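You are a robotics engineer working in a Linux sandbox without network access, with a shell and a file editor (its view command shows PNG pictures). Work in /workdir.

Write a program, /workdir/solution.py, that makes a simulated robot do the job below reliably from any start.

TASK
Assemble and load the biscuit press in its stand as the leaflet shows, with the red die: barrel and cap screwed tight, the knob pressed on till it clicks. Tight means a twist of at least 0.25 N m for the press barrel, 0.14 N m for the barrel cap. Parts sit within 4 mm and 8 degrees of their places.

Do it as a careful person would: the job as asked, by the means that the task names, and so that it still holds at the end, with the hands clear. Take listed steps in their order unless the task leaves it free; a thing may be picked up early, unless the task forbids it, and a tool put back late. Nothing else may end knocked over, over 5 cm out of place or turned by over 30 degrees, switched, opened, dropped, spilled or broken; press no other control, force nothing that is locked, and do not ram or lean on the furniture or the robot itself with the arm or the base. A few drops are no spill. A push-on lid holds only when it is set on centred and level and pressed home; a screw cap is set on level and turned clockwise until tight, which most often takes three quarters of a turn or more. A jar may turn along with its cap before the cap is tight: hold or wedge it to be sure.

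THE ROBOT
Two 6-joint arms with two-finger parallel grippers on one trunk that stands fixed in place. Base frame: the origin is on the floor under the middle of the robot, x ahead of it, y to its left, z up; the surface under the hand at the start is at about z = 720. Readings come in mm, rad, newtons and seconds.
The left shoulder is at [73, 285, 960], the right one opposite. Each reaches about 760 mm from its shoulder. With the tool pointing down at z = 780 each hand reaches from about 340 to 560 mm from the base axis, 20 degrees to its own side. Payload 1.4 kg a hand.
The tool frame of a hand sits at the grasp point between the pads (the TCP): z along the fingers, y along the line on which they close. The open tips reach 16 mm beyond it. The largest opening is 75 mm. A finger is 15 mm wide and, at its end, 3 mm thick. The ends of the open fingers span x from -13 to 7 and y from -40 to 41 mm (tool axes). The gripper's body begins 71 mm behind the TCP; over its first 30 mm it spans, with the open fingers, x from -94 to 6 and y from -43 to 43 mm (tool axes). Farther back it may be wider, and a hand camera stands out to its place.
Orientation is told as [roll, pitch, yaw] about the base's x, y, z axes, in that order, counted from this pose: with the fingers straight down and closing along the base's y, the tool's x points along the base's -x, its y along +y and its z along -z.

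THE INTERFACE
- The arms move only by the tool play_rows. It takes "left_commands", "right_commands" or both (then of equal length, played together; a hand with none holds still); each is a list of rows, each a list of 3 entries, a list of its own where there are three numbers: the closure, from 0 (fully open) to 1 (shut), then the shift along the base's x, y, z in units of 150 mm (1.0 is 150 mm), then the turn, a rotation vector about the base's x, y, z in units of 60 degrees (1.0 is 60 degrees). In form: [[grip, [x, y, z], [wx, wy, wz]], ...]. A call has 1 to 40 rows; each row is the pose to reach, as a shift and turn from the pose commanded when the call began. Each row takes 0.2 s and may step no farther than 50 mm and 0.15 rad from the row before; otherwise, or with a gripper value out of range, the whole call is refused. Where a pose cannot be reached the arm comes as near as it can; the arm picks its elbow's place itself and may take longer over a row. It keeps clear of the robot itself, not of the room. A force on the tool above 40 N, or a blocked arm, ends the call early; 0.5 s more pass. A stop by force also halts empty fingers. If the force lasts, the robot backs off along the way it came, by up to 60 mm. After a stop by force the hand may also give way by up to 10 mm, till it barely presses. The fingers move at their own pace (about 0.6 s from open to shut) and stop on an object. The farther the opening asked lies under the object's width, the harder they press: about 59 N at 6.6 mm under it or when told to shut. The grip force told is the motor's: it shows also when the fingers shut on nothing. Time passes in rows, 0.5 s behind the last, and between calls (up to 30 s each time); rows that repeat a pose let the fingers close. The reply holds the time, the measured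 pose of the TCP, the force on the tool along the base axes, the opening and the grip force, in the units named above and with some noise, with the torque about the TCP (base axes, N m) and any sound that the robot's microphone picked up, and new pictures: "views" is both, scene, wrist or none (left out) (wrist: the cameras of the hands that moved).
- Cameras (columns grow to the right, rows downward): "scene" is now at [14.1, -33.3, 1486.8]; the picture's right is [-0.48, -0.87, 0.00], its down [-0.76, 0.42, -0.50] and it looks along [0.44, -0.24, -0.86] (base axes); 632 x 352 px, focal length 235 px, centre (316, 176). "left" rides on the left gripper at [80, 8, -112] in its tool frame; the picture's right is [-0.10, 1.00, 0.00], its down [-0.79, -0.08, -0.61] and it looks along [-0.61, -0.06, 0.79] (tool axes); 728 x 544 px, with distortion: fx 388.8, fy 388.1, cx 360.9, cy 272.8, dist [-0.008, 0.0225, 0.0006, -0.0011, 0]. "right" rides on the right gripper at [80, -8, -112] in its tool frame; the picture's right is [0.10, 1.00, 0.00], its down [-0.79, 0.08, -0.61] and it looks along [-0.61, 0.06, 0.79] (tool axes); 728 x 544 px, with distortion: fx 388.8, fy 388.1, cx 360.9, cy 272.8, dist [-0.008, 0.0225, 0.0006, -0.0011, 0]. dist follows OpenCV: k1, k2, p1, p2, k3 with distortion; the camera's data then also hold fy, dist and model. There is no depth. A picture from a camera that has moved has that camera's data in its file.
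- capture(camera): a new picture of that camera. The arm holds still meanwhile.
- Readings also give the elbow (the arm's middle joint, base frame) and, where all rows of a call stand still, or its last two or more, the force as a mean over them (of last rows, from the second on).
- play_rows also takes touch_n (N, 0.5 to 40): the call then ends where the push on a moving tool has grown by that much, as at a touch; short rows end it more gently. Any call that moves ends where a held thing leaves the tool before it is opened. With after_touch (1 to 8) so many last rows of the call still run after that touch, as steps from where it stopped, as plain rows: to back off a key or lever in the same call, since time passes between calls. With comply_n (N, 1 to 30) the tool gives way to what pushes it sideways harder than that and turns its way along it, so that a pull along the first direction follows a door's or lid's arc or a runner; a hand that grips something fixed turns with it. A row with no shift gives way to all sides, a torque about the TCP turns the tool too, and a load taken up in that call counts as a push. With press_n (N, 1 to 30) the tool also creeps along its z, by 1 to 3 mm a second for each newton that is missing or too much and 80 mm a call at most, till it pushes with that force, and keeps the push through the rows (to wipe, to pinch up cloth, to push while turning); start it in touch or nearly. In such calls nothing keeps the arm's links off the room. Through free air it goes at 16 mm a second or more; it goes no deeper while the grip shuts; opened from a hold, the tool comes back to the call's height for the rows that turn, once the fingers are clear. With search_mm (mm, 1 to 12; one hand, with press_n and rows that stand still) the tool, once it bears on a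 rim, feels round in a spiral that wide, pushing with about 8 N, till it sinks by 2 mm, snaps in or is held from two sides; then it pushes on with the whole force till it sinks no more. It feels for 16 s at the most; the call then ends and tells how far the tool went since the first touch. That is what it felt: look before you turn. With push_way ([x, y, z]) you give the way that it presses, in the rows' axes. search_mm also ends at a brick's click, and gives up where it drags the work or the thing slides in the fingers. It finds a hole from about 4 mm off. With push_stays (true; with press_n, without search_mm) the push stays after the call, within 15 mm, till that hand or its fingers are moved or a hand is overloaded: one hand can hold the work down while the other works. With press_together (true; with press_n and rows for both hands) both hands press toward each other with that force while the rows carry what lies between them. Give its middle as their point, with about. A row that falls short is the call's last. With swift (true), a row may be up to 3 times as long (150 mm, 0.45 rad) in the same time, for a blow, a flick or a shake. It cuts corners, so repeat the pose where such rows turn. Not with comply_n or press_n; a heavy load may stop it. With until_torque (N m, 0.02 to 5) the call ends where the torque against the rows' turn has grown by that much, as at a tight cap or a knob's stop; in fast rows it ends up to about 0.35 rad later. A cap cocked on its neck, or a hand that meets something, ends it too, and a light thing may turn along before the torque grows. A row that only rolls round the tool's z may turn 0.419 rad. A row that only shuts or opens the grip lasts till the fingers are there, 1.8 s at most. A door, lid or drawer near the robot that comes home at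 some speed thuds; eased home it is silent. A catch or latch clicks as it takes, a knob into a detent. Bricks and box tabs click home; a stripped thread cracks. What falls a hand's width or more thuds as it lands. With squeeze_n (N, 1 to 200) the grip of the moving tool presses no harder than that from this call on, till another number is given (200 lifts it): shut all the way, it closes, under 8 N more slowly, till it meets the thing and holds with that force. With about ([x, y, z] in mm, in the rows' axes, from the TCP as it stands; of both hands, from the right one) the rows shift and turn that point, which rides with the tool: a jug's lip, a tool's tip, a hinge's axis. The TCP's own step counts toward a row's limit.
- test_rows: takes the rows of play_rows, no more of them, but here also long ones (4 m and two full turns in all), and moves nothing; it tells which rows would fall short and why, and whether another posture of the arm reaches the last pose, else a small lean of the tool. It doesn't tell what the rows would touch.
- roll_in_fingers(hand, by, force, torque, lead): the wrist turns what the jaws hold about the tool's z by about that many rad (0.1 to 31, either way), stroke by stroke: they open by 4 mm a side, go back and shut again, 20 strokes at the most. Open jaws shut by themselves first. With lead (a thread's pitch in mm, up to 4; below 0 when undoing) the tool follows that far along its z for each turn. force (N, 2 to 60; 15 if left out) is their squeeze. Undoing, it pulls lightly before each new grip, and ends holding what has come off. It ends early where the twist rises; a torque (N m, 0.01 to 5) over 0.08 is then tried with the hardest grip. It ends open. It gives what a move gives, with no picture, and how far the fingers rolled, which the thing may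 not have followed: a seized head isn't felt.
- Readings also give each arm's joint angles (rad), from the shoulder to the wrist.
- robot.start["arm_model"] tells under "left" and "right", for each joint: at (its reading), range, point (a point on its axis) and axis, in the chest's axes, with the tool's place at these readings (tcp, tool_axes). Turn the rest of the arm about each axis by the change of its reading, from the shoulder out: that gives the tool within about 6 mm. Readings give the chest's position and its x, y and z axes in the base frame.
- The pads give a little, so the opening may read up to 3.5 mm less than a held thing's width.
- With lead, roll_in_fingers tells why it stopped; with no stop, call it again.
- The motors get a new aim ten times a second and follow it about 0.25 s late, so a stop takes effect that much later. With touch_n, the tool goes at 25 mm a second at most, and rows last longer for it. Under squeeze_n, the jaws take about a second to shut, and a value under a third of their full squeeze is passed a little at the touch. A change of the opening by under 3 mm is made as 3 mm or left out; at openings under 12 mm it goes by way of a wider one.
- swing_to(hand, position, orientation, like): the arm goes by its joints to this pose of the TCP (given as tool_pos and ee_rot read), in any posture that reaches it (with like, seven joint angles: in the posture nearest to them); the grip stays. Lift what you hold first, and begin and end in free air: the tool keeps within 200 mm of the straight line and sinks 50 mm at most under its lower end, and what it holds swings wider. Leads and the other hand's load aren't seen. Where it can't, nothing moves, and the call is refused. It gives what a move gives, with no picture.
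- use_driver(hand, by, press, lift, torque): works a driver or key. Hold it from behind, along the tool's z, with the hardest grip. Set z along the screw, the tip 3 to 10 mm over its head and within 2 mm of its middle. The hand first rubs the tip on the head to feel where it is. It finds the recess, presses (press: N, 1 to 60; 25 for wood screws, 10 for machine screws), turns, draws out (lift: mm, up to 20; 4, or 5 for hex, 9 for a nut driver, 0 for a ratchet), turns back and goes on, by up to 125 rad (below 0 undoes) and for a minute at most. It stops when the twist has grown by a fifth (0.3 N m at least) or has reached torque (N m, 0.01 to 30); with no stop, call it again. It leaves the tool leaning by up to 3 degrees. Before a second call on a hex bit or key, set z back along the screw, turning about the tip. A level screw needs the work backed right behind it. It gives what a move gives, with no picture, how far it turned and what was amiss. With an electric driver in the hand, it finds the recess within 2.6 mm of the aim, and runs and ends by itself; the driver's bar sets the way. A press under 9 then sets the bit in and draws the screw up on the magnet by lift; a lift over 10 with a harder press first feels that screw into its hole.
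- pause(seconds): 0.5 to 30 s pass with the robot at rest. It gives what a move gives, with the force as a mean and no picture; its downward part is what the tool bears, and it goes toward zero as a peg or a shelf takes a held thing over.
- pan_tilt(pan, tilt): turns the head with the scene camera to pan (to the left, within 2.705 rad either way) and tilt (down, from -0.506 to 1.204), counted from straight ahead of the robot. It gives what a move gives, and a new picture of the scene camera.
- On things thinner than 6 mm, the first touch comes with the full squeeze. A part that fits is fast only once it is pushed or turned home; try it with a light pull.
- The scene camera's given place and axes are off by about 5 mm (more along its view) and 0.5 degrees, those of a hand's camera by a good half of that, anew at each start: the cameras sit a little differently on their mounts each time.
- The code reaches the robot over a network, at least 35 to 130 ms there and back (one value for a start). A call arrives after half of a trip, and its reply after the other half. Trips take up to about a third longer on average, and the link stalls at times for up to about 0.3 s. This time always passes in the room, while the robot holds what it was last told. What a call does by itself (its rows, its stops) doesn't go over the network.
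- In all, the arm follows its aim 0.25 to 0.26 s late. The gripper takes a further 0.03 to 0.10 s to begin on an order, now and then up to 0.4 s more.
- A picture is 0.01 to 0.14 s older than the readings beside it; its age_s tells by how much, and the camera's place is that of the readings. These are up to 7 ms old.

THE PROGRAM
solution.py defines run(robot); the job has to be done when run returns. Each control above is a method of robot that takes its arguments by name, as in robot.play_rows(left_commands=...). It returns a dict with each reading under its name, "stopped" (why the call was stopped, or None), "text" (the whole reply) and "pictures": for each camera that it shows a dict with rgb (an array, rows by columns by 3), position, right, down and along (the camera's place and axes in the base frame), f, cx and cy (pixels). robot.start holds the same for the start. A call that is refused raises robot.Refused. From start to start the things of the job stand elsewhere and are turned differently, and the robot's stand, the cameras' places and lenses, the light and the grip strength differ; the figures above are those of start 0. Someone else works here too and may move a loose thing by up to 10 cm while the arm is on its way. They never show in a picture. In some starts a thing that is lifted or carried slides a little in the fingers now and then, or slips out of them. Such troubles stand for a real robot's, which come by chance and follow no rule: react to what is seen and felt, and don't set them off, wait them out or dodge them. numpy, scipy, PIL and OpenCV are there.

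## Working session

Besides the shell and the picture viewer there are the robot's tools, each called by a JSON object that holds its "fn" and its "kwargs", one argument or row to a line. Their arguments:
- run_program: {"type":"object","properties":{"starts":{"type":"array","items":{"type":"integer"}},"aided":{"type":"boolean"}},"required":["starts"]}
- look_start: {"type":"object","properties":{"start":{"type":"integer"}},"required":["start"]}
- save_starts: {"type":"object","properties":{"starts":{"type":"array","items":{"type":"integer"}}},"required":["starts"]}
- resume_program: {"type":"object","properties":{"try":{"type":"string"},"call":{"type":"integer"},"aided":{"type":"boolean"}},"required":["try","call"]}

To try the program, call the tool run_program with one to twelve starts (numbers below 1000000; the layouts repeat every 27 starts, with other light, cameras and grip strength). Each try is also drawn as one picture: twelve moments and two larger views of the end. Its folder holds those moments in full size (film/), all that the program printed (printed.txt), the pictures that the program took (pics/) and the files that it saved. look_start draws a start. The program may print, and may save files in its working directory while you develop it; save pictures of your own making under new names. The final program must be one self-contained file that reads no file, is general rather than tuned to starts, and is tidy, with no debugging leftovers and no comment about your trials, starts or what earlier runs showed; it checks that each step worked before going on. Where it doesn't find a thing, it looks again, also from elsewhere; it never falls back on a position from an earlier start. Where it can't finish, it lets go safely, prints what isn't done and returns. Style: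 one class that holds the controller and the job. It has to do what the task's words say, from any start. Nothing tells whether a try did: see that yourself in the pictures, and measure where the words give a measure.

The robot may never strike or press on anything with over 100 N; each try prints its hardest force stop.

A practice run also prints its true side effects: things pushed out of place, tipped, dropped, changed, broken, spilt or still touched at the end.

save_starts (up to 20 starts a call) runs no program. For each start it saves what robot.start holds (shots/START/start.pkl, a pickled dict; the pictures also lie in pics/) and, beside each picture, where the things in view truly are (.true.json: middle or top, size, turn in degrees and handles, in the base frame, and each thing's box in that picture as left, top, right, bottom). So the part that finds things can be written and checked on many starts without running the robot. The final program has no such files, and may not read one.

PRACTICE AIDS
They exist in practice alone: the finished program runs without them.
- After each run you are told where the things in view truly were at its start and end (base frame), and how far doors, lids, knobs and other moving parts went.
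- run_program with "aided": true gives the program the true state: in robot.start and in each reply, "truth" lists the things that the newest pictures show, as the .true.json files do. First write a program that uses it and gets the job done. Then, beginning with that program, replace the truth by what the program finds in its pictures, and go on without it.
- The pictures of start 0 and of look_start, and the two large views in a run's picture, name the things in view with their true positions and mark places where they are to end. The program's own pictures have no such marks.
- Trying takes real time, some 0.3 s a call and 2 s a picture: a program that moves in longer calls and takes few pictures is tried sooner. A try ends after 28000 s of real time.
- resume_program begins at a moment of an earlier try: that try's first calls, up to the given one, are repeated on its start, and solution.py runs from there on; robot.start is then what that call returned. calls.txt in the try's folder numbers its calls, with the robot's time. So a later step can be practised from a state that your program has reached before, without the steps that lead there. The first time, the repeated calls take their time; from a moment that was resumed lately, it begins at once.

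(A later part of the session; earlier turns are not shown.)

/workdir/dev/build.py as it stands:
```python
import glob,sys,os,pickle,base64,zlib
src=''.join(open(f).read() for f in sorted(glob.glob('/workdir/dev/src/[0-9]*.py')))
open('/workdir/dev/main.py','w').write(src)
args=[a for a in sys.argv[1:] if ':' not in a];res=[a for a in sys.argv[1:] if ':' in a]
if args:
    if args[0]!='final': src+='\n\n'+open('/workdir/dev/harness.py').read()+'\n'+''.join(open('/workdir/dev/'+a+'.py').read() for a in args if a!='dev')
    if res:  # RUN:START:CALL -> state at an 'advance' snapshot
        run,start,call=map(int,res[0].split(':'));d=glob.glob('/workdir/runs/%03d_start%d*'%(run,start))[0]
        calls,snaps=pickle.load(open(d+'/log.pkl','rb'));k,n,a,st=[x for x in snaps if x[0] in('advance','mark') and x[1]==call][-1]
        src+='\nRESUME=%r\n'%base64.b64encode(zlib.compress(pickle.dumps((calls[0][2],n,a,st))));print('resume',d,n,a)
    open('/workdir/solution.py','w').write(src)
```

{"fn": "run_program", "kwargs": {
  "starts": [123,124,125,126,137,139,144,160]
}}

```text
start 123: the program ran to its end; ended at 1131 s after 476 calls; force stops 0; side effects: none; picture: runs/052_start123/film.png
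truly, at the start (base frame, mm): press stand middle [398.0, 63.0, 744.0], turned -116.0 degrees; winged nose ring middle [356.0, 408.0, 742.0], turned 40.0 degrees; flower die middle [315.0, 240.0, 733.0], turned 8.0 degrees; dough log middle [534.0, 197.0, 765.0], turned 58.0 degrees; plunger middle [548.0, -227.0, 758.0], turned 52.0 degrees; press barrel middle [401.0, 270.0, 757.0], turned 82.0 degrees; barrel cap middle [420.0, -184.0, 739.0], turned 139.0 degrees; plunger knob middle [563.0, 29.0, 744.0], turned -32.0 degrees; sugared doughnut middle [478.0, -419.0, 888.0]; white prep board middle [457.0, 155.0, 725.0], turned -91.0 degrees; sugared doughnut middle [570.0, -421.0, 888.0]; cooking apple middle [421.0, -374.0, 666.0], turned -8.0 degrees; doughnut tray middle [525.0, -480.0, 878.0], turned -90.0 degrees; cooking apple middle [535.0, -367.0, 666.0], turned 2.0 degrees; clover die middle [469.0, 420.0, 734.0], turned -91.0 degrees; cooking apple middle [429.0, -467.0, 666.0], turned -29.0 degrees
truly, at the end (base frame, mm): press stand middle [398.0, 64.0, 744.0], turned -117.0 degrees; winged nose ring middle [397.0, 64.0, 758.0], turned -117.0 degrees; plunger middle [398.0, 64.0, 862.0], turned -128.0 degrees; press barrel middle [397.0, 64.0, 809.0], turned 57.0 degrees; barrel cap middle [397.0, 64.0, 857.0], turned 4.0 degrees; plunger knob middle [398.0, 64.0, 898.0], turned -26.0 degrees; sugared doughnut middle [478.0, -419.0, 888.0]; sugared doughnut middle [480.0, -538.0, 888.0]; doughnut tray middle [525.0, -480.0, 878.0], turned -90.0 degrees; clover die middle [469.0, 420.0, 734.0], turned -92.0 degrees; sugared doughnut middle [570.0, -421.0, 888.0]; sugared doughnut middle [571.0, -538.0, 888.0]; ring die middle [548.0, 393.0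, 734.0], turned -92.0 degrees; cooking apple middle [421.0, -374.0, 666.0], turned -8.0 degrees; white prep board middle [457.0, 155.0, 725.0], turned -92.0 degrees; cooking apple middle [429.0, -467.0, 666.0], turned -29.0 degrees
truly, parts that move: cooking apple basket slides from 0 (shut) to 250 (open) mm: 0 at the start, 0 to 0 on the way, 0 at the end; pasta roller crank turns from 0 (shut) to 360 (open) degrees: -0 at the start, -0 to -0 on the way, -0 at the end
The press is assembled and loaded: the barrel stood 0.61 N m, the cap stood 0.50 N m, and the knob clicked.

start 124: the program ran to its end; ended at 1513 s after 671 calls; force stops 0; side effects: none; picture: runs/052_start124/film.png
truly, at the start (base frame, mm): press stand middle [564.0, -151.0, 744.0], turned 136.0 degrees; winged nose ring middle [442.0, 33.0, 742.0], turned 4.0 degrees; flower die middle [364.0, -43.0, 734.0], turned -99.0 degrees; dough log middle [515.0, -432.0, 765.0], turned 8.0 degrees; plunger middle [386.0, -183.0, 763.0], turned -64.0 degrees; press barrel middle [561.0, 19.0, 757.0], turned -69.0 degrees; barrel cap middle [595.0, -307.0, 737.0], turned -47.0 degrees; plunger knob middle [386.0, -388.0, 744.0], turned 38.0 degrees; white prep board middle [454.0, -96.0, 725.0], turned -92.0 degrees; clover die middle [470.0, 168.0, 734.0], turned -92.0 degrees; ring die middle [549.0, 140.0, 734.0], turned -92.0 degrees
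truly, at the end (base frame, mm): press stand middle [565.0, -151.0, 744.0], turned 136.0 degrees; winged nose ring middle [565.0, -151.0, 758.0], turned -45.0 degrees; plunger middle [564.0, -151.0, 862.0], turned -73.0 degrees; press barrel middle [565.0, -151.0, 809.0], turned -125.0 degrees; barrel cap middle [565.0, -151.0, 857.0], turned 153.0 degrees; plunger knob middle [564.0, -151.0, 898.0], turned 74.0 degrees; sugared doughnut middle [478.0, -669.0, 888.0]; clover die middle [470.0, 168.0, 734.0], turned -92.0 degrees; white prep board middle [454.0, -96.0, 725.0], turned -92.0 degrees; sugared doughnut middle [570.0, -671.0, 888.0]
truly, parts that move: pasta roller crank turns from 0 (shut) to 360 (open) degrees: -0 at the start, -0 to -0 on the way, -0 at the end; cooking apple basket slides from 0 (shut) to 250 (open) mm: 0 at the start, 0 to 0 on the way, 0 at the end; pasta roller front roll turns from 0 (shut) to 360 (open) degrees: 0 at the start, 0 to 0 on the way, 0 at the end
Looking for the cap again.
Looking for the cap again.
Looking for the cap again.
Looking for the cap again.
Looking for the cap again.
The press is assembled and loaded: the barrel stood 0.56 N m, the cap stood 0.54 N m, and the knob clicked.

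start 125: the program ran to its end; ended at 1351 s after 606 calls; force stops 0; side effects: none; picture: runs/052_start125/film.png
truly, at the start (base frame, mm): press stand middle [502.0, 87.0, 744.0], turned -72.0 degrees; winged nose ring middle [367.0, 84.0, 742.0], turned 6.0 degrees; flower die middle [371.0, 255.0, 734.0], turned -93.0 degrees; dough log middle [693.0, 56.0, 740.0], turned -91.0 degrees; plunger middle [503.0, -277.0, 763.0], turned 12.0 degrees; press barrel middle [474.0, 318.0, 757.0], turned -1.0 degrees; barrel cap middle [382.0, -93.0, 739.0], turned 96.0 degrees; plunger knob middle [620.0, -112.0, 744.0], turned 38.0 degrees; white prep board middle [504.0, -17.0, 725.0], turned -89.0 degrees; clover die middle [505.0, 248.0, 734.0], turned -89.0 degrees; ring die middle [585.0, 225.0, 734.0], turned -89.0 degrees
truly, at the end (base frame, mm): press stand middle [502.0, 87.0, 744.0], turned -72.0 degrees; winged nose ring middle [503.0, 86.0, 758.0], turned -73.0 degrees; plunger middle [502.0, 86.0, 862.0], turned 60.0 degrees; press barrel middle [503.0, 86.0, 809.0], turned -84.0 degrees; barrel cap middle [503.0, 86.0, 857.0], turned -121.0 degrees; plunger knob middle [502.0, 86.0, 898.0], turned 17.0 degrees; sugared doughnut middle [528.0, -569.0, 888.0]; clover die middle [505.0, 248.0, 734.0], turned -89.0 degrees; sugared doughnut middle [620.0, -571.0, 888.0]; doughnut tray middle [575.0, -630.0, 878.0], turned -90.0 degrees; cooking apple middle [471.0, -524.0, 666.0], turned -8.0 degrees; sugared doughnut middle [530.0, -688.0, 888.0]; ring die middle [585.0, 224.0, 734.0], turned -89.0 degrees
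truly, parts that move: pasta roller crank turns from 0 (shut) to 360 (open) degrees: -0 at the start, -0 to -0 on the way, -0 at the end; cooking apple basket slides from 0 (shut) to 250 (open) mm: 0 at the start, 0 to 0 on the way, 0 at the end
Looking for the plunger again.
Looking for the dough again.
The press is assembled and loaded: the barrel stood 0.65 N m, the cap stood 0.61 N m, and the knob clicked.

start 126: the program ran to its end; ended at 1128 s after 493 calls; force stops 0; side effects: none; picture: runs/052_start126/film.png
truly, at the start (base frame, mm): press stand middle [477.0, -75.0, 744.0], turned -120.0 degrees; winged nose ring middle [412.0, 346.0, 742.0], turned -166.0 degrees; flower die middle [372.0, 216.0, 734.0], turned 43.0 degrees; dough log middle [466.0, -291.0, 765.0], turned -77.0 degrees; plunger middle [539.0, -341.0, 763.0], turned -82.0 degrees; press barrel middle [483.0, 97.0, 757.0], turned 173.0 degrees; barrel cap middle [364.0, 132.0, 739.0], turned 94.0 degrees; plunger knob middle [357.0, -251.0, 744.0], turned 128.0 degrees; white prep board middle [468.0, 2.0, 725.0], turned -91.0 degrees; clover die middle [479.0, 266.0, 734.0], turned -91.0 degrees; ring die middle [559.0, 240.0, 734.0], turned -91.0 degrees
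truly, at the end (base frame, mm): press stand middle [477.0, -75.0, 744.0], turned -120.0 degrees; winged nose ring middle [477.0, -74.0, 758.0], turned 59.0 degrees; plunger middle [478.0, -74.0, 862.0], turned -55.0 degrees; press barrel middle [477.0, -74.0, 809.0], turned 65.0 degrees; barrel cap middle [477.0, -74.0, 857.0], turned -73.0 degrees; plunger knob middle [478.0, -74.0, 898.0], turned 109.0 degrees; clover die middle [479.0, 266.0, 734.0], turned -91.0 degrees; sugared doughnut middle [570.0, -571.0, 888.0]; doughnut tray middle [525.0, -630.0, 878.0], turned -90.0 degrees; sugared doughnut middle [480.0, -688.0, 888.0]; cooking apple middle [421.0, -524.0, 666.0], turned -8.0 degrees; ring die middle [559.0, 240.0, 734.0], turned -91.0 degrees; sugared doughnut middle [571.0, -688.0, 888.0]; cooking apple middle [429.0, -617.0, 666.0], turned -29.0 degrees; cooking apple middle [535.0, -517.0, 666.0], turned 2.0 degrees
truly, parts that move: pasta roller crank turns from 0 (shut) to 360 (open) degrees: -0 at the start, -0 to -0 on the way, -0 at the end; cooking apple basket slides from 0 (shut) to 250 (open) mm: 0 at the start, 0 to 0 on the way, 0 at the end
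Looking for the barrel again.
Looking for the cap again.
The press is assembled and loaded: the barrel stood 0.55 N m, the cap stood 0.53 N m, and the knob clicked.

start 137: the program ran to its end; ended at 1200 s after 509 calls; force stops 0; side effects: none; picture: runs/052_start137/film.png
truly, at the start (base frame, mm): press stand middle [557.0, 151.0, 744.0], turned -138.0 degrees; winged nose ring middle [249.0, 190.0, 742.0], turned 68.0 degrees; flower die middle [380.0, 189.0, 734.0], turned 40.0 degrees; dough log middle [375.0, 48.0, 765.0], turned -80.0 degrees; plunger middle [627.0, -139.0, 763.0], turned 151.0 degrees; press barrel middle [464.0, 227.0, 757.0], turned 127.0 degrees; barrel cap middle [539.0, -161.0, 739.0], turned -113.0 degrees; plunger knob middle [634.0, 89.0, 744.0], turned 116.0 degrees; white prep board middle [432.0, 138.0, 725.0], turned -49.0 degrees; clover die middle [262.0, 341.0, 734.0], turned -49.0 degrees; ring die middle [339.0, 375.0, 734.0], turned -49.0 degrees; biscuit press leaflet middle [612.0, 446.0, 1005.0], turned -46.0 degrees
truly, at the end (base frame, mm): press stand middle [558.0, 150.0, 744.0], turned -139.0 degrees; winged nose ring middle [558.0, 150.0, 758.0], turned -139.0 degrees; plunger middle [557.0, 150.0, 862.0], turned 149.0 degrees; press barrel middle [558.0, 150.0, 809.0], turned -94.0 degrees; barrel cap middle [558.0, 150.0, 857.0], turned 101.0 degrees; plunger knob middle [557.0, 150.0, 898.0], turned 31.0 degrees; clover die middle [263.0, 341.0, 734.0], turned -49.0 degrees; ring die middle [339.0, 374.0, 734.0], turned -49.0 degrees; biscuit press leaflet middle [612.0, 446.0, 1005.0], turned -46.0 degrees; white prep board middle [432.0, 137.0, 725.0], turned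 -49.0 degrees
truly, parts that move: pasta roller crank turns from 0 (shut) to 360 (open) degrees: -0 at the start, -0 to -0 on the way, -0 at the end; pasta roller front roll turns from 0 (shut) to 360 (open) degrees: 0 at the start, 0 to 0 on the way, 0 at the end; cooking apple basket slides from 0 (shut) to 250 (open) mm: 0 at the start, 0 to 0 on the way, 0 at the end
Looking for the barrel again.
The press is assembled and loaded: the barrel stood 0.67 N m, the cap stood 0.41 N m, and the knob clicked.

start 139: the program ran to its end; ended at 1295 s after 556 calls; force stops 0; side effects: none; picture: runs/052_start139/film.png
truly, at the start (base frame, mm): press stand middle [385.0, 0.0, 744.0], turned -90.0 degrees; winged nose ring middle [422.0, 153.0, 742.0], turned -97.0 degrees; flower die middle [548.0, 116.0, 734.0], turned 52.0 degrees; dough log middle [503.0, -80.0, 765.0], turned -6.0 degrees; plunger middle [245.0, -185.0, 758.0], turned -9.0 degrees; press barrel middle [302.0, 323.0, 757.0], turned -153.0 degrees; barrel cap middle [520.0, -164.0, 739.0], turned -60.0 degrees; plunger knob middle [400.0, -305.0, 744.0], turned 48.0 degrees; white prep board middle [405.0, 0.0, 725.0], turned -90.0 degrees; clover die middle [410.0, 265.0, 734.0], turned -90.0 degrees; ring die middle [490.0, 240.0, 734.0], turned -90.0 degrees; pasta roller crank middle [753.0, -245.0, 928.0], turned to -0.0 degrees (shut 0.0, open 360.0); biscuit press leaflet middle [764.0, 78.0, 1005.0], turned -87.0 degrees
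truly, at the end (base frame, mm): press stand middle [385.0, 0.0, 744.0], turned -90.0 degrees; winged nose ring middle [385.0, 0.0, 758.0], turned -91.0 degrees; plunger middle [386.0, 0.0, 862.0], turned -175.0 degrees; press barrel middle [385.0, 0.0, 809.0], turned 66.0 degrees; barrel cap middle [385.0, 0.0, 857.0], turned 61.0 degrees; plunger knob middle [386.0, 0.0, 898.0], turned 118.0 degrees; clover die middle [410.0, 265.0, 734.0], turned -90.0 degrees; sugared doughnut middle [520.0, -571.0, 888.0]; doughnut tray middle [475.0, -630.0, 878.0], turned -90.0 degrees; ring die middle [490.0, 240.0, 734.0], turned -90.0 degrees; sugared doughnut middle [430.0, -688.0, 888.0]; cooking apple middle [371.0, -524.0, 666.0], turned -8.0 degrees; sugared doughnut middle [521.0, -688.0, 888.0]; cooking apple middle [485.0, -517.0, 666.0], turned 2.0 degrees; cooking apple middle [379.0, -617.0, 666.0], turned -29.0 degrees
truly, parts that move: pasta roller crank turns from 0 (shut) to 360 (open) degrees: -0 at the start, -0 to -0 on the way, -0 at the end; cooking apple basket slides from 0 (shut) to 250 (open) mm: 0 at the start, 0 to 0 on the way, 0 at the end
Looking for the die again.
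Looking for the plunger again.
Looking for the plunger again.
The press is assembled and loaded: the barrel stood 0.80 N m, the cap stood 0.49 N m, and the knob clicked.

start 144: the program ran to its end; ended at 1211 s after 520 calls; force stops 0; side effects: none; picture: runs/052_start144/film.png
truly, at the start (base frame, mm): press stand middle [284.0, -99.0, 744.0], turned -75.0 degrees; winged nose ring middle [456.0, 29.0, 742.0], turned -168.0 degrees; flower die middle [269.0, 323.0, 734.0], turned 71.0 degrees; dough log middle [476.0, -225.0, 765.0], turned -14.0 degrees; plunger middle [504.0, -114.0, 763.0], turned -14.0 degrees; press barrel middle [489.0, 165.0, 757.0], turned 150.0 degrees; barrel cap middle [316.0, -304.0, 739.0], turned 4.0 degrees; plunger knob middle [402.0, -292.0, 744.0], turned 53.0 degrees; white prep board middle [371.0, 12.0, 725.0], turned -91.0 degrees; clover die middle [380.0, 277.0, 734.0], turned -91.0 degrees; ring die middle [460.0, 251.0, 734.0], turned -91.0 degrees; biscuit press leaflet middle [730.0, 147.0, 1006.0], turned -85.0 degrees; sugared doughnut middle [378.0, -569.0, 888.0]; pasta roller crank middle [703.0, -245.0, 928.0], turned to -0.0 degrees (shut 0.0, open 360.0); sugared doughnut middle [470.0, -571.0, 888.0]
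truly, at the end (base frame, mm): press stand middle [284.0, -99.0, 744.0], turned -76.0 degrees; winged nose ring middle [284.0, -99.0, 758.0], turned 104.0 degrees; plunger middle [283.0, -99.0, 862.0], turned -97.0 degrees; press barrel middle [284.0, -99.0, 809.0], turned -49.0 degrees; barrel cap middle [284.0, -99.0, 857.0], turned -163.0 degrees; plunger knob middle [283.0, -99.0, 898.0], turned 116.0 degrees; sugared doughnut middle [378.0, -569.0, 888.0]; sugared doughnut middle [470.0, -571.0, 888.0]; clover die middle [380.0, 277.0, 734.0], turned -91.0 degrees; doughnut tray middle [425.0, -630.0, 878.0], turned -90.0 degrees; ring die middle [460.0, 251.0, 734.0], turned -91.0 degrees; sugared doughnut middle [380.0, -688.0, 888.0]; cooking apple middle [321.0, -524.0, 666.0], turned -8.0 degrees; sugared doughnut middle [471.0, -688.0, 888.0]; cooking apple middle [435.0, -517.0, 666.0], turned 2.0 degrees; cooking apple middle [329.0, -617.0, 666.0], turned -29.0 degrees
truly, parts that move: pasta roller crank turns from 0 (shut) to 360 (open) degrees: -0 at the start, -0 to -0 on the way, -0 at the end; pasta roller front roll turns from 0 (shut) to 360 (open) degrees: 0 at the start, 0 to 0 on the way, 0 at the end; pasta roller back roll turns from 0 (shut) to 360 (open) degrees: -0 at the start, -0 to -0 on the way, -0 at the end; cooking apple basket slides from 0 (shut) to 250 (open) mm: 0 at the start, 0 to 0 on the way, 0 at the end
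Looking for the die again.
Looking for the green die again.
The press is assembled and loaded: the barrel stood 0.56 N m, the cap stood 0.47 N m, and the knob clicked.

start 160: the program ran to its end; ended at 1310 s after 622 calls; force stops 0; side effects: none; picture: runs/052_start160/film.png
truly, at the start (base frame, mm): press stand middle [566.0, -344.0, 744.0], turned 170.0 degrees; winged nose ring middle [355.0, 21.0, 740.0], turned -88.0 degrees; flower die middle [427.0, 218.0, 734.0], turned -65.0 degrees; dough log middle [368.0, -309.0, 765.0], turned 64.0 degrees; plunger middle [373.0, -224.0, 763.0], turned 92.0 degrees; press barrel middle [550.0, 59.0, 757.0], turned -67.0 degrees; barrel cap middle [601.0, -145.0, 739.0], turned 107.0 degrees; plunger knob middle [391.0, -144.0, 744.0], turned 30.0 degrees; white prep board middle [505.0, -100.0, 725.0], turned -90.0 degrees; clover die middle [510.0, 165.0, 734.0], turned -90.0 degrees; ring die middle [590.0, 140.0, 734.0], turned -90.0 degrees
truly, at the end (base frame, mm): press stand middle [550.0, -340.0, 744.0], turned 169.0 degrees; winged nose ring middle [550.0, -340.0, 758.0], turned 169.0 degrees; plunger middle [550.0, -340.0, 862.0], turned 94.0 degrees; press barrel middle [550.0, -340.0, 809.0], turned -3.0 degrees; barrel cap middle [550.0, -340.0, 857.0], turned -102.0 degrees; plunger knob middle [550.0, -340.0, 898.0], turned 18.0 degrees; clover die middle [497.0, 169.0, 734.0], turned -90.0 degrees; sugared doughnut middle [528.0, -669.0, 888.0]; white prep board middle [490.0, -96.0, 725.0], turned -90.0 degrees
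truly, parts that move: pasta roller crank turns from 0 (shut) to 360 (open) degrees: -0 at the start, -0 to -0 on the way, -0 at the end; cooking apple basket slides from 0 (shut) to 250 (open) mm: 0 at the start, 0 to 0 on the way, 0 at the end
Looking for the barrel again.
The press is assembled and loaded: the barrel stood 0.74 N m, the cap stood 0.56 N m, and the knob clicked.
```

```bash
cd /workdir; ls runs/052_start124; ls runs/052_start124/pics | wc -l; head -c 600 runs/052_start124/calls.txt; ls runs/052_start124/film
```

```text
calls.txt
film
film.png
pics
printed.txt
solution.py
300
1 3.8 s play_rows
2 5.4 s play_rows
3 6.7 s pan_tilt
4 14.2 s play_rows
5 15.0 s play_rows
6 19.6 s play_rows
7 20.3 s play_rows
8 23.3 s play_rows
9 24.0 s play_rows
10 25.9 s play_rows
11 26.7 s play_rows
12 28.6 s play_rows
13 29.4 s play_rows
14 31.5 s play_rows
15 35.1 s play_rows
16 35.9 s play_rows
17 40.3 s play_rows
18 41.1 s play_rows
19 43.9 s play_rows
20 44.7 s play_rows
21 46.6 s play_rows
22 47.3 s play_rows
23 49.2 s play_rows
24 50.0 s play_rows
25 81.6 s play_rows
26 86.4 s play_rows
27 87.2 s play_rows
28 89.9 s play_rows
29 90.7 s play_rows
30 92.3 s play_rows
31 93.1 s pla00_0s.png
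01_31s.png
02_98s.png
03_165s.png
04_250s.png
05_347s.png
06_490s.png
07_679s.png
08_902s.png
09_1113s.png
10_1311s.png
11_1513s.png
```

View /workdir/runs/052_start123/film.png

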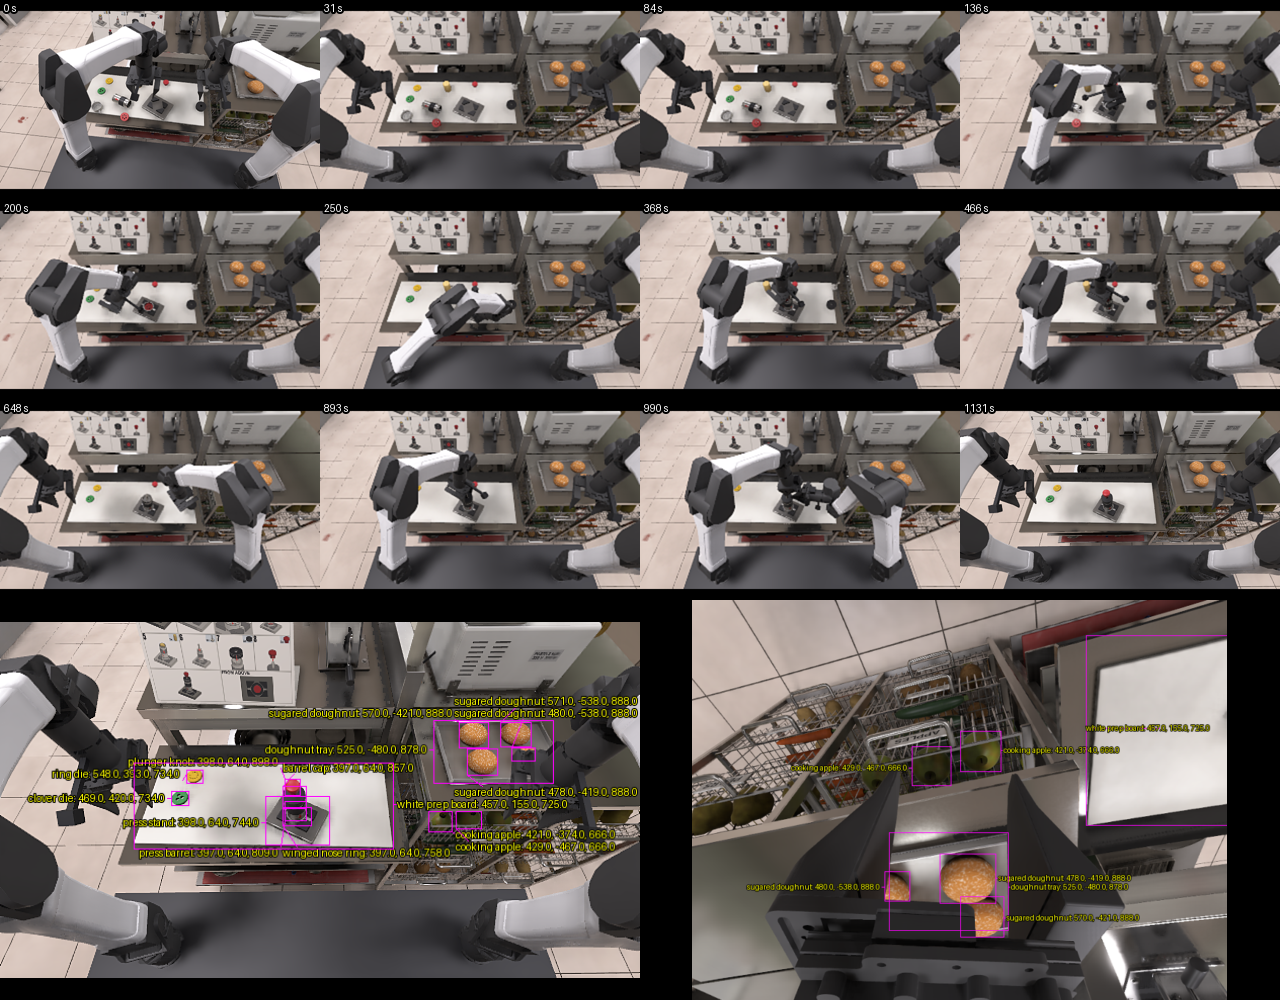

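```bash
cd /workdir; python dev/build.py dev
```

```text
(no output)
```

{"fn": "run_program", "kwargs": {
  "starts": [124,70,43,139,27,66,76,67],
  "aided": true
}}

```text
start 124: the program ran to its end; ended at 1647 s after 758 calls; force stops 0; side effects: none; picture: runs/053_start124/film.png
truly, at the start (base frame, mm): press stand middle [564.0, -151.0, 744.0], turned 136.0 degrees; winged nose ring middle [442.0, 33.0, 742.0], turned 4.0 degrees; flower die middle [364.0, -43.0, 734.0], turned -99.0 degrees; dough log middle [515.0, -432.0, 765.0], turned 8.0 degrees; plunger middle [386.0, -183.0, 763.0], turned -64.0 degrees; press barrel middle [561.0, 19.0, 757.0], turned -69.0 degrees; barrel cap middle [595.0, -307.0, 737.0], turned -47.0 degrees; plunger knob middle [386.0, -388.0, 744.0], turned 38.0 degrees; white prep board middle [454.0, -96.0, 725.0], turned -92.0 degrees; clover die middle [470.0, 168.0, 734.0], turned -92.0 degrees; ring die middle [549.0, 140.0, 734.0], turned -92.0 degrees
truly, at the end (base frame, mm): press stand middle [565.0, -151.0, 744.0], turned 136.0 degrees; winged nose ring middle [565.0, -151.0, 758.0], turned -45.0 degrees; plunger middle [565.0, -151.0, 862.0], turned -61.0 degrees; press barrel middle [565.0, -151.0, 809.0], turned -72.0 degrees; barrel cap middle [565.0, -151.0, 857.0], turned 150.0 degrees; plunger knob middle [565.0, -151.0, 898.0], turned 66.0 degrees; sugared doughnut middle [478.0, -669.0, 888.0]; clover die middle [470.0, 168.0, 734.0], turned -92.0 degrees; white prep board middle [454.0, -96.0, 725.0], turned -92.0 degrees; sugared doughnut middle [570.0, -671.0, 888.0]; cooking apple middle [421.0, -624.0, 666.0], turned -8.0 degrees
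truly, parts that move: pasta roller crank turns from 0 (shut) to 360 (open) degrees: -0 at the start, -0 to -0 on the way, -0 at the end; cooking apple basket slides from 0 (shut) to 250 (open) mm: 0 at the start, 0 to 0 on the way, 0 at the end; pasta roller front roll turns from 0 (shut) to 360 (open) degrees: 0 at the start, 0 to 0 on the way, 0 at the end
Looking for the cap again.
Looking for the die again.
Looking for the cap again.
Looking for the cap again.
Looking for the knob again.
The press is assembled and loaded: the barrel stood 0.57 N m, the cap stood 0.42 N m, and the knob clicked.

start 70: the program ran to its end; ended at 1772 s after 771 calls; force stops 0; side effects: none; picture: runs/053_start70/film.png
truly, at the start (base frame, mm): press stand middle [564.0, -151.0, 744.0], turned 136.0 degrees; winged nose ring middle [442.0, 33.0, 742.0], turned 4.0 degrees; flower die middle [364.0, -44.0, 734.0], turned -99.0 degrees; dough log middle [515.0, -432.0, 765.0], turned 8.0 degrees; plunger middle [386.0, -184.0, 763.0], turned -64.0 degrees; press barrel middle [561.0, 18.0, 757.0], turned -69.0 degrees; barrel cap middle [595.0, -307.0, 737.0], turned -47.0 degrees; plunger knob middle [386.0, -388.0, 744.0], turned 38.0 degrees; white prep board middle [454.0, -96.0, 725.0], turned -92.0 degrees; clover die middle [470.0, 168.0, 734.0], turned -92.0 degrees; ring die middle [549.0, 140.0, 734.0], turned -92.0 degrees; pasta roller crank middle [803.0, -345.0, 928.0], turned to -0.0 degrees (shut 0.0, open 360.0); cooking apple middle [421.0, -624.0, 666.0], turned -8.0 degrees
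truly, at the end (base frame, mm): press stand middle [564.0, -151.0, 744.0], turned 136.0 degrees; winged nose ring middle [565.0, -151.0, 758.0], turned -45.0 degrees; plunger middle [564.0, -151.0, 862.0], turned -118.0 degrees; press barrel middle [565.0, -151.0, 809.0], turned -59.0 degrees; barrel cap middle [565.0, -151.0, 857.0], turned -160.0 degrees; plunger knob middle [564.0, -151.0, 898.0], turned 87.0 degrees; sugared doughnut middle [478.0, -669.0, 888.0]; clover die middle [470.0, 168.0, 734.0], turned -92.0 degrees; white prep board middle [454.0, -96.0, 725.0], turned -92.0 degrees; sugared doughnut middle [570.0, -671.0, 888.0]; ring die middle [549.0, 140.0, 734.0], turned -92.0 degrees
truly, parts that move: pasta roller crank turns from 0 (shut) to 360 (open) degrees: -0 at the start, -0 to -0 on the way, -0 at the end; pasta roller front roll turns from 0 (shut) to 360 (open) degrees: 0 at the start, 0 to 0 on the way, 0 at the end; pasta roller back roll turns from 0 (shut) to 360 (open) degrees: -0 at the start, -0 to -0 on the way, -0 at the end; cooking apple basket slides from 0 (shut) to 250 (open) mm: 0 at the start, 0 to 0 on the way, 0 at the end
Recovering from a stop: stopped in row 25 (right hand): the held thing left the tool; the commanded pose is now the measured one.
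Looking for the barrel again.
Looking for the barrel again.
Looking for the barrel again.
Looking for the barrel again.
Looking for the barrel again.
Looking for the plunger again.
Looking for the barrel again.
Looking for the barrel again.
Looking for the barrel again.
Looking for the barrel again.
Looking for the barrel again.
Looking for the barrel again.
Looking for the barrel again.
Looking for the barrel again.
Looking for the barrel again.
Looking for the barrel again.
Looking for the barrel again.
Looking for the barrel again.
Looking for the cap again.
Looking for the cap again.
Looking for the cap again.
The press is assembled and loaded: the barrel stood 0.48 N m, the cap stood 0.40 N m, and the knob clicked.

start 43: the program ran to its end; ended at 1278 s after 589 calls; force stops 0; side effects: none; picture: runs/053_start43/film.png
truly, at the start (base frame, mm): press stand middle [564.0, -151.0, 744.0], turned 136.0 degrees; winged nose ring middle [442.0, 33.0, 742.0], turned 4.0 degrees; flower die middle [364.0, -44.0, 734.0], turned -99.0 degrees; dough log middle [515.0, -432.0, 765.0], turned 8.0 degrees; plunger middle [386.0, -184.0, 763.0], turned -64.0 degrees; press barrel middle [561.0, 18.0, 757.0], turned -69.0 degrees; barrel cap middle [595.0, -307.0, 737.0], turned -47.0 degrees; plunger knob middle [386.0, -388.0, 744.0], turned 38.0 degrees; white prep board middle [454.0, -96.0, 725.0], turned -92.0 degrees; clover die middle [470.0, 168.0, 734.0], turned -92.0 degrees; ring die middle [549.0, 140.0, 734.0], turned -92.0 degrees
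truly, at the end (base frame, mm): press stand middle [564.0, -151.0, 744.0], turned 136.0 degrees; winged nose ring middle [564.0, -150.0, 758.0], turned -45.0 degrees; plunger middle [564.0, -151.0, 862.0], turned -75.0 degrees; press barrel middle [564.0, -150.0, 809.0], turned -156.0 degrees; barrel cap middle [564.0, -150.0, 857.0], turned 158.0 degrees; plunger knob middle [564.0, -151.0, 898.0], turned 47.0 degrees; sugared doughnut middle [478.0, -669.0, 888.0]; clover die middle [470.0, 168.0, 734.0], turned -92.0 degrees; white prep board middle [454.0, -96.0, 725.0], turned -92.0 degrees; sugared doughnut middle [570.0, -671.0, 888.0]; ring die middle [549.0, 140.0, 734.0], turned -92.0 degrees
truly, parts that move: pasta roller crank turns from 0 (shut) to 360 (open) degrees: -0 at the start, -0 to -0 on the way, -0 at the end; cooking apple basket slides from 0 (shut) to 250 (open) mm: 0 at the start, 0 to 0 on the way, 0 at the end; pasta roller front roll turns from 0 (shut) to 360 (open) degrees: 0 at the start, 0 to 0 on the way, 0 at the end
Looking for the ring again.
The press is assembled and loaded: the barrel stood 0.54 N m, the cap stood 0.37 N m, and the knob clicked.

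start 139: the program ran to its end; ended at 1143 s after 489 calls; force stops 0; side effects: none; picture: runs/053_start139/film.png
truly, at the start (base frame, mm): press stand middle [385.0, 0.0, 744.0], turned -90.0 degrees; winged nose ring middle [422.0, 153.0, 742.0], turned -97.0 degrees; flower die middle [548.0, 116.0, 734.0], turned 52.0 degrees; dough log middle [503.0, -80.0, 765.0], turned -6.0 degrees; plunger middle [245.0, -185.0, 758.0], turned -9.0 degrees; press barrel middle [302.0, 323.0, 757.0], turned -153.0 degrees; barrel cap middle [520.0, -164.0, 739.0], turned -60.0 degrees; plunger knob middle [400.0, -305.0, 744.0], turned 48.0 degrees; white prep board middle [405.0, 0.0, 725.0], turned -90.0 degrees; clover die middle [410.0, 265.0, 734.0], turned -90.0 degrees; ring die middle [490.0, 240.0, 734.0], turned -90.0 degrees; pasta roller crank middle [753.0, -245.0, 928.0], turned to -0.0 degrees (shut 0.0, open 360.0); biscuit press leaflet middle [764.0, 78.0, 1005.0], turned -87.0 degrees
truly, at the end (base frame, mm): press stand middle [385.0, 0.0, 744.0], turned -90.0 degrees; winged nose ring middle [385.0, 0.0, 758.0], turned -91.0 degrees; plunger middle [385.0, 0.0, 862.0], turned 8.0 degrees; press barrel middle [385.0, 0.0, 809.0], turned 58.0 degrees; barrel cap middle [385.0, 0.0, 857.0], turned -129.0 degrees; plunger knob middle [385.0, 0.0, 898.0], turned 77.0 degrees; clover die middle [410.0, 265.0, 734.0], turned -90.0 degrees; sugared doughnut middle [520.0, -571.0, 888.0]; ring die middle [490.0, 240.0, 734.0], turned -90.0 degrees; doughnut tray middle [475.0, -630.0, 878.0], turned -90.0 degrees; sugared doughnut middle [430.0, -688.0, 888.0]; cooking apple middle [371.0, -524.0, 666.0], turned -8.0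 degrees; sugared doughnut middle [521.0, -688.0, 888.0]; cooking apple middle [485.0, -517.0, 666.0], turned 2.0 degrees; cooking apple middle [379.0, -617.0, 666.0], turned -29.0 degrees
truly, parts that move: pasta roller crank turns from 0 (shut) to 360 (open) degrees: -0 at the start, -0 to -0 on the way, -0 at the end; cooking apple basket slides from 0 (shut) to 250 (open) mm: 0 at the start, 0 to 0 on the way, 0 at the end
Looking for the plunger again.
The press is assembled and loaded: the barrel stood 0.73 N m, the cap stood 0.45 N m, and the knob clicked.

start 27: the program ran to its end; ended at 1115 s after 489 calls; force stops 0; side effects: none; picture: runs/053_start27/film.png
truly, at the start (base frame, mm): press stand middle [442.0, -84.0, 744.0], turned -93.0 degrees; winged nose ring middle [384.0, 39.0, 742.0], turned 2.0 degrees; flower die middle [336.0, 129.0, 734.0], turned 169.0 degrees; dough log middle [389.0, -201.0, 765.0], turned -147.0 degrees; plunger middle [325.0, -392.0, 763.0], turned -177.0 degrees; press barrel middle [561.0, -61.0, 757.0], turned -162.0 degrees; barrel cap middle [488.0, -455.0, 737.0], turned -56.0 degrees; plunger knob middle [525.0, -244.0, 744.0], turned -163.0 degrees; white prep board middle [462.0, -85.0, 725.0], turned -93.0 degrees; clover die middle [479.0, 179.0, 734.0], turned -93.0 degrees; ring die middle [558.0, 151.0, 734.0], turned -93.0 degrees
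truly, at the end (base frame, mm): press stand middle [442.0, -84.0, 744.0], turned -93.0 degrees; winged nose ring middle [442.0, -84.0, 758.0], turned 86.0 degrees; plunger middle [442.0, -84.0, 862.0], turned -174.0 degrees; press barrel middle [442.0, -84.0, 809.0], turned 65.0 degrees; barrel cap middle [442.0, -84.0, 857.0], turned 166.0 degrees; plunger knob middle [442.0, -84.0, 898.0], turned -93.0 degrees; clover die middle [479.0, 179.0, 734.0], turned -93.0 degrees; sugared doughnut middle [478.0, -669.0, 888.0]; ring die middle [558.0, 151.0, 734.0], turned -93.0 degrees; sugared doughnut middle [570.0, -671.0, 888.0]; white prep board middle [462.0, -85.0, 725.0], turned -93.0 degrees; cooking apple middle [421.0, -624.0, 666.0], turned -8.0 degrees
truly, parts that move: pasta roller crank turns from 0 (shut) to 360 (open) degrees: -0 at the start, -0 to -0 on the way, -0 at the end; cooking apple basket slides from 0 (shut) to 250 (open) mm: 0 at the start, 0 to 0 on the way, 0 at the end
Looking for the barrel again.
Looking for the cap again.
The press is assembled and loaded: the barrel stood 0.62 N m, the cap stood 0.41 N m, and the knob clicked.

start 66: the program ran to its end; ended at 1040 s after 458 calls; force stops 0; side effects: none; picture: runs/053_start66/film.png
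truly, at the start (base frame, mm): press stand middle [383.0, -109.0, 744.0], turned -89.0 degrees; winged nose ring middle [266.0, 12.0, 742.0], turned 5.0 degrees; flower die middle [362.0, 80.0, 734.0], turned -53.0 degrees; dough log middle [510.0, -156.0, 765.0], turned -78.0 degrees; plunger middle [325.0, -340.0, 763.0], turned -13.0 degrees; press barrel middle [524.0, -35.0, 757.0], turned 115.0 degrees; barrel cap middle [553.0, -269.0, 737.0], turned 163.0 degrees; plunger knob middle [265.0, -132.0, 744.0], turned -14.0 degrees; white prep board middle [403.0, -109.0, 725.0], turned -89.0 degrees; clover die middle [406.0, 156.0, 734.0], turned -89.0 degrees; ring die middle [486.0, 132.0, 734.0], turned -89.0 degrees; pasta roller crank middle [753.0, -345.0, 928.0], turned to -0.0 degrees (shut 0.0, open 360.0); cooking apple middle [371.0, -624.0, 666.0], turned -8.0 degrees
truly, at the end (base frame, mm): press stand middle [383.0, -109.0, 744.0], turned -90.0 degrees; winged nose ring middle [383.0, -109.0, 758.0], turned 89.0 degrees; plunger middle [383.0, -109.0, 862.0], turned -71.0 degrees; press barrel middle [383.0, -109.0, 809.0], turned -130.0 degrees; barrel cap middle [383.0, -109.0, 857.0], turned 6.0 degrees; plunger knob middle [383.0, -109.0, 898.0], turned -59.0 degrees; sugared doughnut middle [428.0, -669.0, 888.0]; clover die middle [406.0, 156.0, 734.0], turned -89.0 degrees; sugared doughnut middle [520.0, -671.0, 888.0]; white prep board middle [403.0, -109.0, 725.0], turned -89.0 degrees; ring die middle [486.0, 132.0, 734.0], turned -89.0 degrees; doughnut tray middle [475.0, -730.0, 878.0], turned -90.0 degrees; cooking apple middle [371.0, -624.0, 666.0], turned -8.0 degrees
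truly, parts that move: pasta roller crank turns from 0 (shut) to 360 (open) degrees: -0 at the start, -0 to -0 on the way, -0 at the end; cooking apple basket slides from 0 (shut) to 250 (open) mm: 0 at the start, 0 to 0 on the way, 0 at the end
The press is assembled and loaded: the barrel stood 0.66 N m, the cap stood 0.50 N m, and the knob clicked.

start 76: the program ran to its end; ended at 1293 s after 541 calls; force stops 0; side effects: none; picture: runs/053_start76/film.png
truly, at the start (base frame, mm): press stand middle [501.0, 74.0, 744.0], turned 120.0 degrees; winged nose ring middle [306.0, 123.0, 742.0], turned 126.0 degrees; flower die middle [363.0, 32.0, 734.0], turned 167.0 degrees; dough log middle [438.0, -51.0, 765.0], turned -60.0 degrees; plunger middle [549.0, -164.0, 763.0], turned -26.0 degrees; press barrel middle [590.0, -26.0, 757.0], turned 126.0 degrees; barrel cap middle [636.0, 149.0, 739.0], turned 132.0 degrees; plunger knob middle [754.0, -128.0, 744.0], turned -98.0 degrees; clover die middle [319.0, 283.0, 734.0], turned -47.0 degrees; white prep board middle [497.0, 87.0, 725.0], turned -47.0 degrees; ring die middle [394.0, 320.0, 734.0], turned -47.0 degrees; green prep board middle [537.0, 113.0, 590.0], turned -45.0 degrees
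truly, at the end (base frame, mm): press stand middle [501.0, 74.0, 744.0], turned 119.0 degrees; winged nose ring middle [501.0, 74.0, 758.0], turned 119.0 degrees; plunger middle [501.0, 74.0, 862.0], turned -21.0 degrees; press barrel middle [501.0, 74.0, 809.0], turned -143.0 degrees; barrel cap middle [501.0, 74.0, 857.0], turned -83.0 degrees; plunger knob middle [501.0, 74.0, 898.0], turned -175.0 degrees; clover die middle [319.0, 283.0, 734.0], turned -47.0 degrees; ring die middle [394.0, 320.0, 734.0], turned -47.0 degrees; biscuit press leaflet middle [665.0, 429.0, 1006.0], turned -47.0 degrees; white prep board middle [497.0, 87.0, 725.0], turned -47.0 degrees
truly, parts that move: pasta roller crank turns from 0 (shut) to 360 (open) degrees: -0 at the start, -0 to -0 on the way, -0 at the end; cooking apple basket slides from 0 (shut) to 250 (open) mm: 0 at the start, 0 to 0 on the way, 0 at the end
Looking for the barrel again.
The press is assembled and loaded: the barrel stood 0.62 N m, the cap stood 0.50 N m, and the knob clicked.

start 67: the program ran to its end; ended at 1078 s after 448 calls; force stops 0; side effects: none; picture: runs/053_start67/film.png
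truly, at the start (base frame, mm): press stand middle [325.0, -65.0, 744.0], turned -51.0 degrees; winged nose ring middle [355.0, 237.0, 742.0], turned 154.0 degrees; flower die middle [317.0, 343.0, 734.0], turned 94.0 degrees; dough log middle [314.0, -233.0, 765.0], turned -100.0 degrees; plunger middle [416.0, -249.0, 763.0], turned -54.0 degrees; press barrel middle [548.0, 149.0, 757.0], turned 133.0 degrees; barrel cap middle [540.0, 14.0, 739.0], turned -53.0 degrees; plunger knob middle [514.0, -254.0, 744.0], turned 102.0 degrees; white prep board middle [412.0, 53.0, 725.0], turned -92.0 degrees; clover die middle [427.0, 318.0, 734.0], turned -92.0 degrees; sugared doughnut middle [428.0, -519.0, 888.0]; ring die middle [506.0, 290.0, 734.0], turned -92.0 degrees; sugared doughnut middle [520.0, -521.0, 888.0]; pasta roller crank middle [753.0, -195.0, 928.0], turned to -0.0 degrees (shut 0.0, open 360.0); cooking apple middle [371.0, -474.0, 666.0], turned -8.0 degrees; biscuit press leaflet middle [749.0, 149.0, 1005.0], turned -90.0 degrees
truly, at the end (base frame, mm): press stand middle [325.0, -64.0, 744.0], turned -51.0 degrees; winged nose ring middle [325.0, -64.0, 758.0], turned 128.0 degrees; plunger middle [325.0, -64.0, 862.0], turned 35.0 degrees; press barrel middle [325.0, -64.0, 809.0], turned 175.0 degrees; barrel cap middle [325.0, -64.0, 857.0], turned 88.0 degrees; plunger knob middle [325.0, -64.0, 898.0], turned -100.0 degrees; sugared doughnut middle [428.0, -519.0, 888.0]; clover die middle [427.0, 318.0, 734.0], turned -92.0 degrees; sugared doughnut middle [520.0, -521.0, 888.0]; doughnut tray middle [475.0, -580.0, 878.0], turned -90.0 degrees; sugared doughnut middle [430.0, -638.0, 888.0]; ring die middle [506.0, 290.0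, 734.0], turned -92.0 degrees; cooking apple middle [371.0, -474.0, 666.0], turned -8.0 degrees; cooking apple middle [379.0, -567.0, 666.0], turned -29.0 degrees; cooking apple middle [485.0, -467.0, 666.0], turned 2.0 degrees; cooking apple basket middle [459.0, -568.0, 669.0], slid to 0.0 (shut 0.0, open 250.0)
truly, parts that move: pasta roller crank turns from 0 (shut) to 360 (open) degrees: -0 at the start, -0 to -0 on the way, -0 at the end; cooking apple basket slides from 0 (shut) to 250 (open) mm: 0 at the start, 0 to 0 on the way, 0 at the end
Looking for the barrel again.
The press is assembled and loaded: the barrel stood 0.58 N m, the cap stood 0.45 N m, and the knob clicked.
```

```bash
cd /workdir; grep -a -n 'locate\| find \|recover\| pick \| plan \|set_down\|insert' runs/053_start70/out.txt | cut -c1-170 | sed -n '8,70p'
```

```text
19:#24 t49 find barrel 10 views -> True 58.1s
20:#24 t49 find ring 10 views -> True 39.2s
21:#24 t49 find plunger 10 views -> True 7.3s
23:#24 t49 plan barrel -> R{hand=left cost=7.35 spots=([385.1 114.9 730. ]<0)} 26.4s
24:#24 t49 pick barrel R{hand=left cost=7.35 spots=([385.1 114.9 730. ]<0)}
30:#38 t104 set_down left barrel ([385.1 114.9 730. ]<0)
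35:#49 t130 plan ring -> R{hand=right cost=2.78 spots=()} 0.3s
36:#49 t130 pick ring R{hand=right cost=2.78 spots=()}
43:#63 t160 insert right ring
54:#86 t206 plan die -> R{hand=right cost=2.32 spots=()} 0.4s
55:#86 t206 pick die R{hand=right cost=2.32 spots=()}
62:#99 t229 insert right die
71:#113 t253 plan barrel -> R{hand=right cost=1.91 spots=()} 0.4s
72:#113 t253 pick barrel R{hand=right cost=1.91 spots=()}
79:#126 t276 insert right barrel
81:   #127 STOP stopped in row 25 (right hand): the held thing left the tool; the commanded pose is now the measured one | follow < travel < insert < advance < advance < 
82:#127 t283 recover stopped in row 25 (right hand): the held thing left the tool; the commanded pose is now the measured one
84:#130 t288 locate barrel
88:#131 t288 plan barrel -> R{hand=right cost=3.00 spots=()} 0.4s
89:#131 t288 pick barrel R{hand=right cost=3.00 spots=()}
92:#134 t295 locate barrel
98:#139 t303 plan barrel -> R{hand=right cost=2.45 spots=()} 0.3s
99:#139 t303 pick barrel R{hand=right cost=2.45 spots=()}
102:#141 t307 locate barrel
106:#142 t308 plan barrel -> R{hand=right cost=3.15 spots=()} 0.4s
107:#142 t308 pick barrel R{hand=right cost=3.15 spots=()}
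110:#144 t314 locate barrel
116:#150 t325 plan barrel -> R{hand=right cost=3.04 spots=()} 0.3s
117:#150 t325 pick barrel R{hand=right cost=3.04 spots=()}
120:#152 t330 locate barrel
125:#157 t339 locate plunger
128:#161 t349 find plunger 2 views 0.55 -> True 5.5s
130:#161 t349 plan barrel -> R{hand=right cost=4.26 spots=()} 0.3s
131:#161 t349 pick barrel R{hand=right cost=4.26 spots=()}
134:#163 t358 locate barrel
140:#168 t369 plan barrel -> R{hand=right cost=4.28 spots=()} 0.4s
141:#168 t369 pick barrel R{hand=right cost=4.28 spots=()}
144:#170 t377 locate barrel
150:#175 t386 plan barrel -> R{hand=right cost=4.57 spots=()} 0.3s
151:#175 t386 pick barrel R{hand=right cost=4.57 spots=()}
154:#177 t396 locate barrel
160:#182 t409 plan barrel -> R{hand=right cost=5.11 spots=()} 0.3s
161:#182 t409 pick barrel R{hand=right cost=5.11 spots=()}
164:#184 t418 locate barrel
168:#185 t419 plan barrel -> R{hand=right cost=4.89 spots=()} 0.3s
169:#185 t419 pick barrel R{hand=right cost=4.89 spots=()}
172:#187 t429 locate barrel
178:#192 t439 plan barrel -> R{hand=right cost=5.51 spots=()} 0.3s
179:#192 t439 pick barrel R{hand=right cost=5.51 spots=()}
182:#194 t442 locate barrel
188:#199 t451 plan barrel -> R{hand=right cost=6.71 spots=()} 0.3s
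189:#199 t451 pick barrel R{hand=right cost=6.71 spots=()}
192:#201 t456 locate barrel
198:#206 t468 plan barrel -> R{hand=right cost=7.19 spots=()} 0.3s
199:#206 t468 pick barrel R{hand=right cost=7.19 spots=()}
202:#208 t477 locate barrel
206:#209 t478 plan barrel -> R{hand=right cost=5.60 spots=()} 0.3s
207:#209 t478 pick barrel R{hand=right cost=5.60 spots=()}
210:#212 t492 locate barrel
216:#217 t506 plan barrel -> R{hand=right cost=7.91 spots=()} 0.4s
217:#217 t506 pick barrel R{hand=right cost=7.91 spots=()}
220:#219 t514 locate barrel
226:#224 t530 plan barrel -> R{hand=right cost=8.01 spots=()} 0.3s
```

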